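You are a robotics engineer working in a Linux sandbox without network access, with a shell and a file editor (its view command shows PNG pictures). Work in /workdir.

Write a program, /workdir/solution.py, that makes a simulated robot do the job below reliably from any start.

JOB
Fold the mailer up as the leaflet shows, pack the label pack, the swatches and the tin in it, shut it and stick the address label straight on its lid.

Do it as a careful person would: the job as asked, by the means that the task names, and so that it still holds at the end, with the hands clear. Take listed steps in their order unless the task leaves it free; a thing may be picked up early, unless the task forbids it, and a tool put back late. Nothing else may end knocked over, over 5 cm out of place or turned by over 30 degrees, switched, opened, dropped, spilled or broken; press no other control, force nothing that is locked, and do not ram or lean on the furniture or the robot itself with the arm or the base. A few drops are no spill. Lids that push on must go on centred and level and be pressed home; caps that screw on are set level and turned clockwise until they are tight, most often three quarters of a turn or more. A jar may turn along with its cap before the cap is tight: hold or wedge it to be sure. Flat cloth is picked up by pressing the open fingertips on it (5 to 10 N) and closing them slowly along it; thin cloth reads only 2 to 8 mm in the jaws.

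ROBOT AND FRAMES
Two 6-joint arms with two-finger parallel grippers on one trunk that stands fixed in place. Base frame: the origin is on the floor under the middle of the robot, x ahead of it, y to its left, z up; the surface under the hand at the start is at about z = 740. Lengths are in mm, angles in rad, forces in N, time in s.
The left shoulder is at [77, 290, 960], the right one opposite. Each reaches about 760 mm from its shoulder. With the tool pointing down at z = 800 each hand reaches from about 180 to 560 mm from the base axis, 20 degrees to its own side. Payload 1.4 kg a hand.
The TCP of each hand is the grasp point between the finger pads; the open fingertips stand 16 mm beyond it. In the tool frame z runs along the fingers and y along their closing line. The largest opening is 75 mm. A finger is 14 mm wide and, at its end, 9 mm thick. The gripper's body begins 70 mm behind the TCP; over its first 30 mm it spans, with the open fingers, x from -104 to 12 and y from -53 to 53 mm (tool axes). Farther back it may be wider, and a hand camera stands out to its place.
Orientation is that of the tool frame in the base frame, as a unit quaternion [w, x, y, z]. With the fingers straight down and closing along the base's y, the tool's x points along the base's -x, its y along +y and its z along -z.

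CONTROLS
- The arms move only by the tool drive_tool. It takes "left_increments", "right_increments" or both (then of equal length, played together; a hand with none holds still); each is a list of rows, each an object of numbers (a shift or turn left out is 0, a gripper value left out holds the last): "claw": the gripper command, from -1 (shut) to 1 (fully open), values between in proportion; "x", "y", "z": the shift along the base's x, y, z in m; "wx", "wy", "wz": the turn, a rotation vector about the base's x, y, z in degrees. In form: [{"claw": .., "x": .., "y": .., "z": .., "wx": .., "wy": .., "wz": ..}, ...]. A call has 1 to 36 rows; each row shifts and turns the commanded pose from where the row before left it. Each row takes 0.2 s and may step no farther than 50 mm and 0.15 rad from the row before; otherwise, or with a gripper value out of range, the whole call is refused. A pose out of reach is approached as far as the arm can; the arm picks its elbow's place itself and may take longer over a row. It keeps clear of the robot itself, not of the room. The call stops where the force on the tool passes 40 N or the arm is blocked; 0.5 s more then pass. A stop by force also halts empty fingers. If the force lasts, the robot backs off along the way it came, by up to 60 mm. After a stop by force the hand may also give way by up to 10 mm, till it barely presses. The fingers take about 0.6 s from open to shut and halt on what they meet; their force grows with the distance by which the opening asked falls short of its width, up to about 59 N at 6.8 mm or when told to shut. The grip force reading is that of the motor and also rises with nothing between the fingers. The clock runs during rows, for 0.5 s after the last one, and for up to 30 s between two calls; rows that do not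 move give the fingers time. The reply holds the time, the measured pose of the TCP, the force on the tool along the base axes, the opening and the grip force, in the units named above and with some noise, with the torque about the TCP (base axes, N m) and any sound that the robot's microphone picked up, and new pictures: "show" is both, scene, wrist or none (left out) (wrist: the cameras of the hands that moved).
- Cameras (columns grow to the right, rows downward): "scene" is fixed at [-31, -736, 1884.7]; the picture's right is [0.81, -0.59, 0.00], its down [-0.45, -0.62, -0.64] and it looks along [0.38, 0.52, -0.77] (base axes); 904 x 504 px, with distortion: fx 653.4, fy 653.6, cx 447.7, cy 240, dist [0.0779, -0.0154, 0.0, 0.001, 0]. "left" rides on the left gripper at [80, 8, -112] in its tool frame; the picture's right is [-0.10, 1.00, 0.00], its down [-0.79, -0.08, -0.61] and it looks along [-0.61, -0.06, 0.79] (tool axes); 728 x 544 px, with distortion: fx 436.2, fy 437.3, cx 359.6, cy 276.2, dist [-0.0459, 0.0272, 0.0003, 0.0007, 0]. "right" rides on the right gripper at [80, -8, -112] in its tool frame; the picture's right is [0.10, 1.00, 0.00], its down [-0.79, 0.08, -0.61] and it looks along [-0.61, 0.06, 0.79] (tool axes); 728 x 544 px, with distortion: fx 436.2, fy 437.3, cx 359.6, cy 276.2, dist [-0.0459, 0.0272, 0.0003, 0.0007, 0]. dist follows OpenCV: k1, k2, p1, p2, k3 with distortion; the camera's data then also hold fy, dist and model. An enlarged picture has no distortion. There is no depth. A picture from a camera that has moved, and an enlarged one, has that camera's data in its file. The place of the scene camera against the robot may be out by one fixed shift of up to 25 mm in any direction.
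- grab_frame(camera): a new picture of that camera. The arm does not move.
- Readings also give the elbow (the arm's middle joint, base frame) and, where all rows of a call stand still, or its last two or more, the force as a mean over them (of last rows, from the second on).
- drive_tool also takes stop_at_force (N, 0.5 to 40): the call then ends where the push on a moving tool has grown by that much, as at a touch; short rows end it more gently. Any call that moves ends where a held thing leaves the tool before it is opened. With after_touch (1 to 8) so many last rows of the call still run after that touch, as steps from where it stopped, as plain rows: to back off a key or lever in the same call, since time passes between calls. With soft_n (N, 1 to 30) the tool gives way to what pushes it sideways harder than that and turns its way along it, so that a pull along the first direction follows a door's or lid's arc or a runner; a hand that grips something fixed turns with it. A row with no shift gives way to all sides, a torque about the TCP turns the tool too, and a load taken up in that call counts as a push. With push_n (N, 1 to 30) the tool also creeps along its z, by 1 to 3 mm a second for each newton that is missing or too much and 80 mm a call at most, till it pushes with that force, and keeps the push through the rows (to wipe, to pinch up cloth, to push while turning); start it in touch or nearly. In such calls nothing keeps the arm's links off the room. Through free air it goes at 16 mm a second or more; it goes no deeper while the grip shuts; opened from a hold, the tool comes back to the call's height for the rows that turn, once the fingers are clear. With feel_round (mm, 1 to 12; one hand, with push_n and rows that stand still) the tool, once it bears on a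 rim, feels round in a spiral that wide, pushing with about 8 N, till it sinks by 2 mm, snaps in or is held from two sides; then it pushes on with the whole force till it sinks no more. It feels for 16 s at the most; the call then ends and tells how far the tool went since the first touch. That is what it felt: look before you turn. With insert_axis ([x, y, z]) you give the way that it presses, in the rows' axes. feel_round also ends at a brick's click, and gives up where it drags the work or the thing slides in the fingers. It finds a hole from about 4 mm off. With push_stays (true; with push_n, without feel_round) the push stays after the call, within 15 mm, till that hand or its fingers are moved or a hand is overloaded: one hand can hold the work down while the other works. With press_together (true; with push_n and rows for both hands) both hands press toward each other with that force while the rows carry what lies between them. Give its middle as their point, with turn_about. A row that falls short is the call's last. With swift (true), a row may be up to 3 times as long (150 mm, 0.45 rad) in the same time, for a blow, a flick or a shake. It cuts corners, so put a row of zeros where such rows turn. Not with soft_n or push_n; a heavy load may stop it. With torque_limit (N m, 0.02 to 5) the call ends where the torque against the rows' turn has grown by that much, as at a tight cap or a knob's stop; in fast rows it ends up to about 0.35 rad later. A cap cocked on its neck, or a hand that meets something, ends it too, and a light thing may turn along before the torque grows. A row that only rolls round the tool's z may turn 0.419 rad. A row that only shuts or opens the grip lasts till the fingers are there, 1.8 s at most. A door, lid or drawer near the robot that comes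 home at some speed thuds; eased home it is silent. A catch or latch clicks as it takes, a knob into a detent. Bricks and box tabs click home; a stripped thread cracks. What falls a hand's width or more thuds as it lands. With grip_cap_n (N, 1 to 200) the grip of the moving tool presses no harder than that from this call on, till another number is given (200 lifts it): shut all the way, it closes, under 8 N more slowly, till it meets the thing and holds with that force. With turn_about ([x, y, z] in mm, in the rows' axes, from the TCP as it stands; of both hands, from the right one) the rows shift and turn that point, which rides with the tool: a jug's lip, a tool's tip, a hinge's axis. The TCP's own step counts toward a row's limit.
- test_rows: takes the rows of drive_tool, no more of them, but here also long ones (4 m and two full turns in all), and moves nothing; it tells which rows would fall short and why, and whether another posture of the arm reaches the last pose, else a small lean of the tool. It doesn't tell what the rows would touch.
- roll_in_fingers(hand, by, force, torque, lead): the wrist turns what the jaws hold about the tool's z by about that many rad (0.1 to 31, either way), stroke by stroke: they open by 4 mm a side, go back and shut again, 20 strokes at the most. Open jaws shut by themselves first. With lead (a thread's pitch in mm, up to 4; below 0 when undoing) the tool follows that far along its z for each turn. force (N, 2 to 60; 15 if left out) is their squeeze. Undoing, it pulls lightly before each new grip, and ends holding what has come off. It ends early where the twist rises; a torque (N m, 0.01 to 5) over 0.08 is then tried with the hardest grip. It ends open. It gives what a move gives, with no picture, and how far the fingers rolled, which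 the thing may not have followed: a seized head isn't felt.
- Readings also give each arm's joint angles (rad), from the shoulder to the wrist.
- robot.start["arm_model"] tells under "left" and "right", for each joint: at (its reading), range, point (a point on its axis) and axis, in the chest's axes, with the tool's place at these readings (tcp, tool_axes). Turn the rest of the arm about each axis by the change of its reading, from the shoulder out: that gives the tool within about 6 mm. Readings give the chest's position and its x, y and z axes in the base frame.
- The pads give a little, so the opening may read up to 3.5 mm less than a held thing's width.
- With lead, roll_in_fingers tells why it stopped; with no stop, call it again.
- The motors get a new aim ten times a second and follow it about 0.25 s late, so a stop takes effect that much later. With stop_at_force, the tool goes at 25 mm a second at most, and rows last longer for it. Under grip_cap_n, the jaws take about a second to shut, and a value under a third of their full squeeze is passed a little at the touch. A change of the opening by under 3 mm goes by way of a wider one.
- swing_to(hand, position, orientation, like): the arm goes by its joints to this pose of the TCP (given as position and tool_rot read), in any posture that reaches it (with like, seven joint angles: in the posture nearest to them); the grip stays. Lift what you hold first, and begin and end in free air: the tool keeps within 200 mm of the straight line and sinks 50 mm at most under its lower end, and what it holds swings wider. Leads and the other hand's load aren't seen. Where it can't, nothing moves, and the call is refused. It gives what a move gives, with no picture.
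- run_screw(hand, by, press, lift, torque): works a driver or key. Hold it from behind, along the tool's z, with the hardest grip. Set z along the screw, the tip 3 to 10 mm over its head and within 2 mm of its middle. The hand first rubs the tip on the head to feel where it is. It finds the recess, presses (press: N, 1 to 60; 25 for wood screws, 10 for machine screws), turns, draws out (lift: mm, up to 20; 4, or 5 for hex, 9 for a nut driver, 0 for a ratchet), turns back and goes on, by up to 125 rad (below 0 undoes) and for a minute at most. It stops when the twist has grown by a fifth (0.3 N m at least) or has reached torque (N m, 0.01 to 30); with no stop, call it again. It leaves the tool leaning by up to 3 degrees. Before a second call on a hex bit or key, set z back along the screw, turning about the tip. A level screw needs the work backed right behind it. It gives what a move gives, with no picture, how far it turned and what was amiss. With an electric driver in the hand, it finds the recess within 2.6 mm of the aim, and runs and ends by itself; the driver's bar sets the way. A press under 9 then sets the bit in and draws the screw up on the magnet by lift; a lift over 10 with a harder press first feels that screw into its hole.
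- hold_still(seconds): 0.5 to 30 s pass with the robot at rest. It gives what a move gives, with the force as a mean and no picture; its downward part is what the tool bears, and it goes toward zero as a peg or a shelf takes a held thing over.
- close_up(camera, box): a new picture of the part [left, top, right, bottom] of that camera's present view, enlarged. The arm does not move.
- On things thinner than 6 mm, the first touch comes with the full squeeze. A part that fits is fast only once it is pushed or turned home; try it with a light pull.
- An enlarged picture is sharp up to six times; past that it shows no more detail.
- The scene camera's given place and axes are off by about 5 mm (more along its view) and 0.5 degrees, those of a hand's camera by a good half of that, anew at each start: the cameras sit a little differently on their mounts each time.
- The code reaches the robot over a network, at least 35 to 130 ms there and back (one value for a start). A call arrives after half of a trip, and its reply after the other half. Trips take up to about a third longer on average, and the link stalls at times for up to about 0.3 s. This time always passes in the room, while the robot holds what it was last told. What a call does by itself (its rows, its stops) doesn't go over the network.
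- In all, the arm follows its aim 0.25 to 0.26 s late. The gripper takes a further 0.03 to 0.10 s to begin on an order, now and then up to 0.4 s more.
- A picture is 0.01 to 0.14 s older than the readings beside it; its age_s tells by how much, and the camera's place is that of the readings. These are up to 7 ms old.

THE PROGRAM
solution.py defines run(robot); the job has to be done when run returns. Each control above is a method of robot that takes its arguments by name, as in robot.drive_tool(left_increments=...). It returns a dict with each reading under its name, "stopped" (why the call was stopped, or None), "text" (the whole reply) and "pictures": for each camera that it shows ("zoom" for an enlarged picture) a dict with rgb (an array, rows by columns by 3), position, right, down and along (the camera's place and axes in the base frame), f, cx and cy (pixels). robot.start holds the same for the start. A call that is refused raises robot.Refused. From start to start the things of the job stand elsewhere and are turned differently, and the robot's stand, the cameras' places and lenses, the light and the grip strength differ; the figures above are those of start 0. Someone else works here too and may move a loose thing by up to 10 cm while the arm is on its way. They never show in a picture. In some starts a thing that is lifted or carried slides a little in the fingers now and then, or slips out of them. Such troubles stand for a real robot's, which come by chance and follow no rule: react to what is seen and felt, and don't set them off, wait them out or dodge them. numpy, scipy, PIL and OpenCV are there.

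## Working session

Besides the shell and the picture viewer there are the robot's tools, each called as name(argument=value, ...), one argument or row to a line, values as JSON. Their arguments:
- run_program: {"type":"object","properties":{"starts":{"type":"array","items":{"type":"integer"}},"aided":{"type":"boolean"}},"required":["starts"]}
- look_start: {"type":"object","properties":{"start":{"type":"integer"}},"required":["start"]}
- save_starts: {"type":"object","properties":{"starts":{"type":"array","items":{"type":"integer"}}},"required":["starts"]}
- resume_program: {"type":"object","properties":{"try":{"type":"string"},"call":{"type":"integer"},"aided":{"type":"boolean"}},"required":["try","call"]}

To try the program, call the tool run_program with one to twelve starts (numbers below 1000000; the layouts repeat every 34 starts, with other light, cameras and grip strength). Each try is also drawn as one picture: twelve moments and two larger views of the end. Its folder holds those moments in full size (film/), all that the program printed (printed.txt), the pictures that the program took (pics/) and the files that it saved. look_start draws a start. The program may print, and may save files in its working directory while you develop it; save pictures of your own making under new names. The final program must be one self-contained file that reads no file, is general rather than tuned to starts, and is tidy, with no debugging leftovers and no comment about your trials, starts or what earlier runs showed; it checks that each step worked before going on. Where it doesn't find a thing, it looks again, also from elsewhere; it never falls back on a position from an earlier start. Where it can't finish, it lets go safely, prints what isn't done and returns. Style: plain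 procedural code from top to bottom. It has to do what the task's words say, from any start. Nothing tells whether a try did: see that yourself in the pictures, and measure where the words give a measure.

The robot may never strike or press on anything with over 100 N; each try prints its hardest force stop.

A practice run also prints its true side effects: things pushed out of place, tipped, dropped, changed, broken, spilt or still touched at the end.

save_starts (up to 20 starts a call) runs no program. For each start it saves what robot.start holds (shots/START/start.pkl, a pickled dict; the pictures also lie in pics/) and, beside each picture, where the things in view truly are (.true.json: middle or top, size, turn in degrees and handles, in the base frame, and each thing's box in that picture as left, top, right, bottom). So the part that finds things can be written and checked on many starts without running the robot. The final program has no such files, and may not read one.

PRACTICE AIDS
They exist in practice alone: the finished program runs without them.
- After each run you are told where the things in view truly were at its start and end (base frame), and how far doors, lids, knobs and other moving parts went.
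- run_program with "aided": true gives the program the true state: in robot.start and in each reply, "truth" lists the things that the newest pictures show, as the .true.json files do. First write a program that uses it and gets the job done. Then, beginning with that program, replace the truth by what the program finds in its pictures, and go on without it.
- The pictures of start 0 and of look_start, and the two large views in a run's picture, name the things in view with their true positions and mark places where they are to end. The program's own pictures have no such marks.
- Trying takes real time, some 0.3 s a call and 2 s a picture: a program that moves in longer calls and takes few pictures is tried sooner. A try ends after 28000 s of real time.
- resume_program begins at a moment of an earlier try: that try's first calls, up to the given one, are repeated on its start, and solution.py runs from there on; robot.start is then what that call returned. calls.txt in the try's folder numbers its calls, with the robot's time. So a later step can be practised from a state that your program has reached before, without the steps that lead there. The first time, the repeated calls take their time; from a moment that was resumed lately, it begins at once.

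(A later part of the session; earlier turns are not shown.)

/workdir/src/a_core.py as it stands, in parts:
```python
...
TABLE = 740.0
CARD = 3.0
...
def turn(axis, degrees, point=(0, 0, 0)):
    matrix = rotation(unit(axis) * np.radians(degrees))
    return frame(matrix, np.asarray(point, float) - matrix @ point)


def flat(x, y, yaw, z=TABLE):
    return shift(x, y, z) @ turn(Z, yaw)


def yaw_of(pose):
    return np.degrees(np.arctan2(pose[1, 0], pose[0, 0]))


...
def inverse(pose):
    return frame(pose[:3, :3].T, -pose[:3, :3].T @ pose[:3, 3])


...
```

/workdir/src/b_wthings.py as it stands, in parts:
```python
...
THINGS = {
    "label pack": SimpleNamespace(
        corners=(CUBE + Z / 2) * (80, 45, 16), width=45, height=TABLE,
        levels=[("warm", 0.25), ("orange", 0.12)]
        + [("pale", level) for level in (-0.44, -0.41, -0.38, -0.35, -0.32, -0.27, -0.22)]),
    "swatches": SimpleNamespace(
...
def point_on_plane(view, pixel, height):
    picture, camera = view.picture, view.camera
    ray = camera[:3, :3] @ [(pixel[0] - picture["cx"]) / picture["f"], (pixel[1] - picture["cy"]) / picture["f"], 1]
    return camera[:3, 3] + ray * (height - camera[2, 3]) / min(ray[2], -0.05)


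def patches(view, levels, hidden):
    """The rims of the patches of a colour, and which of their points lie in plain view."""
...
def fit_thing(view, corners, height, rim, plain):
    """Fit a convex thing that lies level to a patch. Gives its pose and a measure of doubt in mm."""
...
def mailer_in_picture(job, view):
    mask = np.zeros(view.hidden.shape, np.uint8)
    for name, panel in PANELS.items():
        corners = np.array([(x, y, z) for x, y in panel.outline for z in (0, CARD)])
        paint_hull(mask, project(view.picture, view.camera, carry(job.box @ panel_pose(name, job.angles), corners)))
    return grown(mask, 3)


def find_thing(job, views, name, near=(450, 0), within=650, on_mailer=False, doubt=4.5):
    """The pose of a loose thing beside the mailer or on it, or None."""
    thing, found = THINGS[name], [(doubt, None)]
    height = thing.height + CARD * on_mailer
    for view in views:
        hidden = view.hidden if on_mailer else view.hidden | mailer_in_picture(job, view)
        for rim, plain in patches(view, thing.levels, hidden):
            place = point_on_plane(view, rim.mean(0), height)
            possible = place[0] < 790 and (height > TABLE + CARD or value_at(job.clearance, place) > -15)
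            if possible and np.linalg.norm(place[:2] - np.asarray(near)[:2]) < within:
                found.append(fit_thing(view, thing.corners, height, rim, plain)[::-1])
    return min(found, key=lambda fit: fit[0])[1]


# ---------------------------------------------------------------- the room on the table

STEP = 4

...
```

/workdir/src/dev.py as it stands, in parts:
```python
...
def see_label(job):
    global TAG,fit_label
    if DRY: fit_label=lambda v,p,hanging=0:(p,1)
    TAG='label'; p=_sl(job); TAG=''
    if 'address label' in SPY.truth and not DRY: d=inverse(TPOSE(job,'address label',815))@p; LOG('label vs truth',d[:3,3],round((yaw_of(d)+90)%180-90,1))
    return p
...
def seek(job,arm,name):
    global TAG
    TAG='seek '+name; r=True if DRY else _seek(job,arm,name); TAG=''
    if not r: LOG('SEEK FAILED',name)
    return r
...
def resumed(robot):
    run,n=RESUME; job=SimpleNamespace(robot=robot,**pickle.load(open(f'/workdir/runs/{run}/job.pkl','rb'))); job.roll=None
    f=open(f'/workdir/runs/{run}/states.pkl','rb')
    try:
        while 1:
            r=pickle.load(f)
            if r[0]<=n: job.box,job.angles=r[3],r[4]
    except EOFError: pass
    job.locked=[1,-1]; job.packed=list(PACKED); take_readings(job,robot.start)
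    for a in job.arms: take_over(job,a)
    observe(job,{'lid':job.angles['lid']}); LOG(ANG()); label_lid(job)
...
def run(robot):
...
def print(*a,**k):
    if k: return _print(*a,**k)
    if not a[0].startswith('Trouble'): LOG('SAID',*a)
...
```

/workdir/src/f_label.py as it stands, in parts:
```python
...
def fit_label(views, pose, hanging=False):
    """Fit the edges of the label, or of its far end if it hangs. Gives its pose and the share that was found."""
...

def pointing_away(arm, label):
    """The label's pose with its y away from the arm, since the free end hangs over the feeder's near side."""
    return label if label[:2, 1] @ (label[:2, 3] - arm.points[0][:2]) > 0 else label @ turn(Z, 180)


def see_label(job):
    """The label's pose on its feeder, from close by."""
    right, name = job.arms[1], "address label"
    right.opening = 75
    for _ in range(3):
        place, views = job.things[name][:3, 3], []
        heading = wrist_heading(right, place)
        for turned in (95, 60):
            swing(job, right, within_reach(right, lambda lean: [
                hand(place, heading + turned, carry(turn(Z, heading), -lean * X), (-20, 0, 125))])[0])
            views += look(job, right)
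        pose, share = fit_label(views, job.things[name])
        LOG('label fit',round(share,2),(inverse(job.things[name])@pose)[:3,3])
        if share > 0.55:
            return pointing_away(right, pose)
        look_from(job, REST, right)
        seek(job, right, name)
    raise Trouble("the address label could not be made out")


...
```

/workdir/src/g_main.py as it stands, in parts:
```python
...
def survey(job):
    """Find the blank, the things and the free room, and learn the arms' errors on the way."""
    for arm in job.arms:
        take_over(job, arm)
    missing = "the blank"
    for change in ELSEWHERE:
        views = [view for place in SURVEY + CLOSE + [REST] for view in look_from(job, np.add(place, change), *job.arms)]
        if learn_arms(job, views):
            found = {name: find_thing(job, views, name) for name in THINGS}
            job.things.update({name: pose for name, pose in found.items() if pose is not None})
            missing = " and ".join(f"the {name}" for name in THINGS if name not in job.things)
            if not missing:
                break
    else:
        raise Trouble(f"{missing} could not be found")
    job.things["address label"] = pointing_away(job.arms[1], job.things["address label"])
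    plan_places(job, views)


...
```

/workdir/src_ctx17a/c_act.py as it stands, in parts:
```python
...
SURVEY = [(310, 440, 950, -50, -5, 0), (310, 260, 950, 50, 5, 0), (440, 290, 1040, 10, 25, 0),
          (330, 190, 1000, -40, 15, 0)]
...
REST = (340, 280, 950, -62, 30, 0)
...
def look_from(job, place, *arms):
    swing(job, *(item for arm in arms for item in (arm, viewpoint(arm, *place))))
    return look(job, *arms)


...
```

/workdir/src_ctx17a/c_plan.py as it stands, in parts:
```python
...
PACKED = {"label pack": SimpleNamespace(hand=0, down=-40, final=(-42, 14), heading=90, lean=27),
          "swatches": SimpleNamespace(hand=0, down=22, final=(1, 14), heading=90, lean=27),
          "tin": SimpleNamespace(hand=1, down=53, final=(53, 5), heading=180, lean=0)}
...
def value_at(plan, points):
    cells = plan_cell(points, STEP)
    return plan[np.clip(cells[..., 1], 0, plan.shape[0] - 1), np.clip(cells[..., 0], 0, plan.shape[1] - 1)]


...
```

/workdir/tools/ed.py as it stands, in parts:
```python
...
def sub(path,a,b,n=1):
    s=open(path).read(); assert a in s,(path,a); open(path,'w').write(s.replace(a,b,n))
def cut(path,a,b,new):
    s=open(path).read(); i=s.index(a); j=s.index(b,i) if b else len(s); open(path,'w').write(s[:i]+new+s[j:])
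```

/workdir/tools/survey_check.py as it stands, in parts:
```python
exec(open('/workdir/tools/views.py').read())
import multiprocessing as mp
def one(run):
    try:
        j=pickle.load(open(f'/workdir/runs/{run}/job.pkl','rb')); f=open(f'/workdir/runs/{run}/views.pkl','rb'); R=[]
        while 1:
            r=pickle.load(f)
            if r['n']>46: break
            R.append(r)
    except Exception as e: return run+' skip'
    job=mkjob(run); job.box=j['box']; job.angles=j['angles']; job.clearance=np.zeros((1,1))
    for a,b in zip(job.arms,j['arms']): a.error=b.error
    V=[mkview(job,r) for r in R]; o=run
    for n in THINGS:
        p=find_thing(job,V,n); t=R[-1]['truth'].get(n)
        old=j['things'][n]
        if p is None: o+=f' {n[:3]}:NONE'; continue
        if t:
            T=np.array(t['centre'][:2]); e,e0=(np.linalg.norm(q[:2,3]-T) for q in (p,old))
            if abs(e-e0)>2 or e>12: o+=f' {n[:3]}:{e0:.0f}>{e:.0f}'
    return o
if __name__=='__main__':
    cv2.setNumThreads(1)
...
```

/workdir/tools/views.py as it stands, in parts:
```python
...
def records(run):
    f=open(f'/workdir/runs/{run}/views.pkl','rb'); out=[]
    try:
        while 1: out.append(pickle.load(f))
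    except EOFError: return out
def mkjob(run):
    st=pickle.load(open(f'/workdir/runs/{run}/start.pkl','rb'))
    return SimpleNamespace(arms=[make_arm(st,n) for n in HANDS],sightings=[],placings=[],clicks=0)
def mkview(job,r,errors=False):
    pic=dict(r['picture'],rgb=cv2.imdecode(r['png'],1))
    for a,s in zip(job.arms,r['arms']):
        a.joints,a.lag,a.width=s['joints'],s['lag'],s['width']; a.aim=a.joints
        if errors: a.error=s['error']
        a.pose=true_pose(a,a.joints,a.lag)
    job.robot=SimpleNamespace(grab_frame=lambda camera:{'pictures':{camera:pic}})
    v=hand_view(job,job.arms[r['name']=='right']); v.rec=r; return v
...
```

```bash
cd /workdir && sed -n '/^def find_edges/,/^$/p' src/b_vis.py; sed -n '/^def find_edges/,/^def /p' src/b_vis.py | tail -n +12 | head -30; cat > tools/label_check.py <<'E'
exec(open('/workdir/tools/views.py').read())
import multiprocessing as mp
def one(run):
    try:
        j=pickle.load(open(f'/workdir/runs/{run}/job.pkl','rb')); f=open(f'/workdir/runs/{run}/views.pkl','rb'); R=[]
        while 1:
            r=pickle.load(f)
            if r['n']>46: break
            R.append(r)
    except Exception as e: return run+' skip'
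    job=mkjob(run); job.box=j['box']; job.angles=j['angles']; job.clearance=np.zeros((1,1))
    for a,b in zip(job.arms,j['arms']): a.error=b.error
    V=[mkview(job,r) for r in R]; o=run[2:].replace('start','')
    t=R[-1]['truth']['address label']; T=j['box']@inverse(flat(*R[-1]['truth']['mailer']['centre'][:2],R[-1]['truth']['mailer']['yaw']))@flat(*t['centre'][:2],t['yaw'],815)
    thing=THINGS['address label']; C=[]
    for v in V:
        hidden=v.hidden|mailer_in_picture(job,v)
        for rim,plain in patches(v,thing.levels,hidden):
            place=point_on_plane(v,rim.mean(0),815)
            if place[0]<790 and np.linalg.norm(place[:2]-(450,0))<650:
                p,d=fit_thing(v,thing.corners,815,rim,plain)
                if d<11: C.append((d,p))
    C.sort(key=lambda c:c[0]); K=[]
    for d,p in C:
        if all(np.linalg.norm(p[:2,3]-q[:2,3])>15 or abs((yaw_of(p)-yaw_of(q)+90)%180-90)>15 for _,q in K): K.append((d,p))
    t0=time.time()
    for d,p in K[:6]:
        q,sh=fit_label([v for v in V if v.arm.side<0],p); e=inverse(T)@q
        good=np.linalg.norm(e[:2,3])<15 and abs((yaw_of(e)+90)%180-90)<8
        o+=f" {'T' if good else 'f'}{d:.1f}/{sh:.2f}"
    return o+f' ({time.time()-t0:.0f}s)'
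if __name__=='__main__':
    cv2.setNumThreads(1)
    runs=[d.split('/')[-1] for p in sys.argv[1:] for d in sorted(glob.glob('/workdir/runs/'+p))]
    with mp.Pool(2) as p: print('\n'.join(o for o in p.map(one,runs,1) if 'skip' not in o))
E
time python3 -W ignore tools/label_check.py '09[5-9]*' '100*'
```

```text
def find_edges(view, score, camera, points, directions, reach, least=25):
    """For model points on an edge, the nearby place in the picture where the score drops across it."""
    pixels = project(view.picture, camera, points)
    along = project(view.picture, camera, points + directions * 0.5) - pixels
    along /= np.linalg.norm(along, axis=1)[:, None] + 1e-9
    normals = np.c_[-along[:, 1], along[:, 0]]
    offsets = np.arange(-reach - 1, reach + 1.01, 0.5)
    values = sample(score, pixels[:, None] + normals[:, None] * offsets[None, :, None])
    drops, offsets = np.nan_to_num(values[:, :-4] - values[:, 4:]), offsets[2:-2]
    best = np.argmax(np.minimum(drops, 1.8 * least) * (1 - 0.5 * np.abs(offsets) / reach) + drops * 0.05, 1)
    weights = (np.abs(offsets - offsets[best][:, None]) <= 2.1) * np.maximum(drops, 0) ** 2
    found = pixels + normals * ((weights * offsets).sum(1) / (weights.sum(1) + 1e-9))[:, None]
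    visible = np.isfinite(values[:, values.shape[1] // 2])
    return found, normals, visible & (drops[np.arange(len(best)), best] > least), visible

    found = pixels + normals * ((weights * offsets).sum(1) / (weights.sum(1) + 1e-9))[:, None]
    visible = np.isfinite(values[:, values.shape[1] // 2])
    return found, normals, visible & (drops[np.arange(len(best)), best] > least), visible


def card_score(view):
5_68 T2.6/0.99 f6.6/0.25 T8.0/0.99 f8.2/0.28 (4s)
5_71 T3.5/0.95 f7.4/0.61 f10.0/0.60 f10.4/0.26 f10.6/0.31 (7s)
5_73 T2.3/0.91 f9.4/0.14 f10.0/0.44 (4s)
5_75 T5.0/1.00 f6.6/0.52 f8.9/0.11 f9.2/0.18 f9.8/0.24 f10.4/0.31 (7s)
5_76 T2.5/1.00 f5.8/0.26 f6.3/0.26 f7.4/0.46 f7.7/0.22 f8.7/0.39 (10s)
5_81 T2.0/0.98 f5.3/0.24 f8.3/0.11 (3s)
5_82 T2.6/0.95 f4.2/0.13 f9.5/0.36 f9.8/0.34 f10.0/0.05 f10.0/0.31 (7s)
5_85 T2.7/0.99 f8.1/0.22 f8.9/0.27 f9.0/0.02 T9.7/0.99 f10.0/0.57 (8s)
6_41 T4.1/0.98 f6.1/0.54 f6.8/0.55 f7.8/0.25 f10.1/0.28 f10.3/0.26 (8s)
6_52 T2.1/0.96 f9.6/0.03 f10.0/0.17 (5s)
6_53 T5.8/0.93 f6.4/0.22 f6.7/0.36 f9.8/0.36 f9.9/0.34 f10.2/0.20 (11s)
6_55 T2.7/1.00 f7.0/0.25 f7.1/0.48 f7.9/0.19 f9.0/0.48 T9.6/1.00 (10s)
6_57 T2.4/1.00 f9.8/0.12 f10.5/0.13 (4s)
6_58 T1.7/1.00 f6.7/0.41 f7.1/0.55 f7.6/0.57 f9.3/0.18 f10.1/0.42 (8s)
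6_61 T1.9/1.00 f8.3/0.02 f9.4/0.21 f10.1/0.20 f10.3/0.06 (6s)
6_62 T2.0/1.00 f9.6/0.22 f9.8/0.19 f10.0/0.25 f10.3/0.33 f10.7/0.24 (9s)
6_63 T2.8/0.98 f9.0/0.45 f9.3/0.12 T10.6/0.98 T11.0/0.98 (7s)
6_65 T2.2/0.99 f7.4/0.18 f8.2/0.52 T8.7/0.99 f9.4/0.13 f9.8/0.25 (9s)
6_66 T2.3/1.00 T7.3/1.00 f9.5/0.24 (3s)
6_67 T3.5/0.98 f4.9/0.12 f5.9/0.43 f6.3/0.16 T7.3/0.98 f7.6/0.31 (9s)
7_69 T1.9/1.00 f8.9/0.18 f9.0/0.35 f9.2/0.20 f9.5/0.39 f10.1/0.27 (11s)
7_77 T2.4/0.96 f8.0/0.19 f9.5/0.34 (4s)
7_98 T2.3/0.98 f7.9/0.57 f9.6/0.53 f10.3/0.12 T10.6/0.98 (9s)
8_110 T2.2/1.00 f5.6/0.14 f6.8/0.31 f7.3/0.33 T7.4/1.00 f8.7/0.48 (8s)
8_55 T2.7/0.98 f6.0/0.27 f7.0/0.00 f7.7/0.20 f8.1/0.26 T9.8/0.98 (8s)
8_67 T3.5/0.99 f4.7/0.12 f5.9/0.17 f6.6/0.45 f7.7/0.33 T9.6/0.99 (8s)
8_69 T2.0/1.00 f8.8/0.39 f9.0/0.23 f9.1/0.33 f9.1/0.21 f9.3/0.25 (10s)
8_77 T2.4/0.96 f7.1/0.18 f9.6/0.34 f10.4/0.43 (6s)
8_98 T2.2/0.98 f6.2/0.50 f10.0/0.53 f10.4/0.15 f10.5/0.53 (8s)
9_108 T2.7/0.97 f8.3/0.51 f9.2/0.35 (3s)
9_132 T2.1/0.98 f6.7/0.18 T8.4/0.98 f9.5/0.58 f10.2/0.13 f10.9/0.41 (11s)
9_38 T4.3/0.89 f7.3/0.40 T9.0/0.88 f9.0/0.00 f9.8/0.28 T10.3/0.89 (6s)
9_42 T2.4/1.00 f5.3/0.22 T7.4/1.00 f7.5/0.45 f8.4/0.35 f10.6/0.25 (8s)
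9_46 T2.1/1.00 f7.4/0.08 f7.7/0.52 f8.2/0.36 T8.4/1.00 f9.4/0.12 (10s)
9_49 T1.7/1.00 f8.4/0.38 f8.6/0.34 f8.7/0.41 f10.1/0.36 f10.5/0.10 (13s)
9_54 T2.1/0.85 f7.9/0.41 f8.7/0.10 f8.7/0.26 T9.4/0.85 f10.0/0.17 (9s)
9_56 T3.5/0.93 T7.2/0.93 f9.6/0.49 f9.6/0.30 (7s)
0_36 T5.9/0.97 f6.6/0.24 f7.2/0.33 f7.7/0.01 f8.1/0.31 f8.4/0.39 (9s)
0_42 T2.3/1.00 f4.7/0.17 f7.2/0.45 T8.0/1.00 f8.6/0.34 f10.1/0.28 (9s)
0_45 T1.9/1.00 f6.3/0.09 f7.7/0.10 T8.0/1.00 T9.3/1.00 f10.1/0.48 (8s)
0_50 T3.3/0.96 f8.3/0.54 f10.3/0.13 (4s)
0_54 T2.0/0.85 f6.9/0.03 f8.7/0.11 f9.3/0.27 T9.4/0.85 f10.2/0.16 (10s)
0_59 T3.0/0.99 f4.9/0.32 f5.9/0.46 f6.9/0.51 f7.7/0.15 f7.8/0.14 (9s)
0_60 T3.1/0.99 f6.3/0.23 T7.4/0.99 f10.9/0.14 (6s)
0_78 T3.3/0.97 f9.8/0.53 f9.9/0.46 (5s)
real	3m56.935s
user	7m30.274s
sys	0m6.449s
```

```bash
cd /workdir && python3 - <<'E'
exec(open('/workdir/tools/ed.py').read())
cut('b_wthings.py','def find_thing(','''

# ---------------------------------------------------------------- the room''','''def candidates(job, views, name, near=(450, 0), within=650, on_mailer=False, doubt=4.5):
    """The poses that a loose thing may have beside the mailer or on it, the likeliest first."""
    thing, found = THINGS[name], []
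    height = thing.height + CARD * on_mailer
    for view in views:
        hidden = view.hidden if on_mailer else view.hidden | mailer_in_picture(job, view)
        for rim, plain in patches(view, thing.levels, hidden):
            place = point_on_plane(view, rim.mean(0), height)
            possible = place[0] < 790 and (height > TABLE + CARD or value_at(job.clearance, place) > -15)
            if possible and np.linalg.norm(place[:2] - np.asarray(near)[:2]) < within:
                found.append(fit_thing(view, thing.corners, height, rim, plain))
    return [pose for pose, miss in sorted(found, key=lambda fit: fit[1]) if miss < doubt]


def find_thing(job, views, name, *limits):
    return next(iter(candidates(job, views, name, *limits)), None)
''')
cut('f_label.py','def pointing_away','def see_label','''def find_label(job, views):
    """The label's pose on its feeder, or None. Its free end is the one toward the right arm."""
    right = job.arms[1]
    for guess in candidates(job, views, "address label", doubt=10)[:20]:
        pose, share = fit_label([view for view in views if view.arm is right], guess)
        if share > 0.72:
            return pose if pose[:2, 1] @ (pose[:2, 3] - right.points[0][:2]) > 0 else pose @ turn(Z, 180)
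    return None


''')
sub('f_label.py','''        if share > 0.55:
            return pointing_away(right, pose)
        look_from(job, REST, right)
        seek(job, right, name)
''','''        if share > 0.65:
            return pose
        pose = find_label(job, views + [view for place in [REST] + SURVEY for view in look_from(job, place, right)])
        if pose is not None:
            job.things[name] = pose
''')
sub('g_main.py','''    job.things["address label"] = pointing_away(job.arms[1], job.things["address label"])
''','')
sub('g_main.py','''            found = {name: find_thing(job, views, name) for name in THINGS}
''','''            found = {name: find_thing(job, views, name) for name in PACKED}
            found["address label"] = find_label(job, views)
''')
E
grep -h "label fit" runs/09*/log.txt runs/100*/log.txt | awk '{print $5}' | sort | uniq -c | paste -sd' '; grep -n "find_thing" src/*.py tools/*.py | cut -c1-170
sed -i "s/p=find_thing(job,V,n);/p=find_label(job,V) if n[0]=='a' else find_thing(job,V,n);/; s/T=np.array(t\['centre'\]\[:2\]);/M=R[-1]['truth']['mailer']; T=carry(j['box']@inverse(flat(*M['centre'][:2],M['yaw'])),t['centre'])[:2];/; s/if abs(e-e0)>2 or e>12:/if e>7 or n[0]=='a' and abs(wrap(yaw_of(p)-t['yaw']))>8:/" tools/survey_check.py
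python3 -W ignore tools/survey_check.py '09[5-9]*' '100*' | grep -v skip
```

```text
      1 0.09       3 0.1       1 0.17       1 0.19       1 0.2       1 0.81       1 0.86       1 0.91       1 0.95       2 0.96       3 0.97       6 0.98      13 0.99      22 1.0
src/b_wthings.py:86:def find_thing(job, views, name, *limits):
src/c_things.py:19:            pose = find_thing(job, views, name, near, 450 if place else 130, on_mailer)
src/c_things.py:161:    pose = find_thing(job, views, name, job.box[:3, 3], 100, True, 7)
src/g_main.py:70:            found = {name: find_thing(job, views, name) for name in PACKED}
tools/plan.py:11:        learn_arms(job,V); job.things={n:find_thing(job,V,n) for n in THINGS}; pickle.dump((job.box,[a.error for a in job.arms],job.things),open(ck,'wb')
tools/surv.py:10:        p=find_thing(job,V,n)
tools/survey_check.py:15:        p=find_thing(job,V,n); t=R[-1]['truth'].get(n)
54 runs
```

```bash
cd /workdir && cp runs/100_start50/job.pkl /tmp/j16.pkl; ./dr 22 29; ./mk; python3 -c "import ast;ast.parse(open('solution.py').read())"
```

```text
# 22
# 29
```

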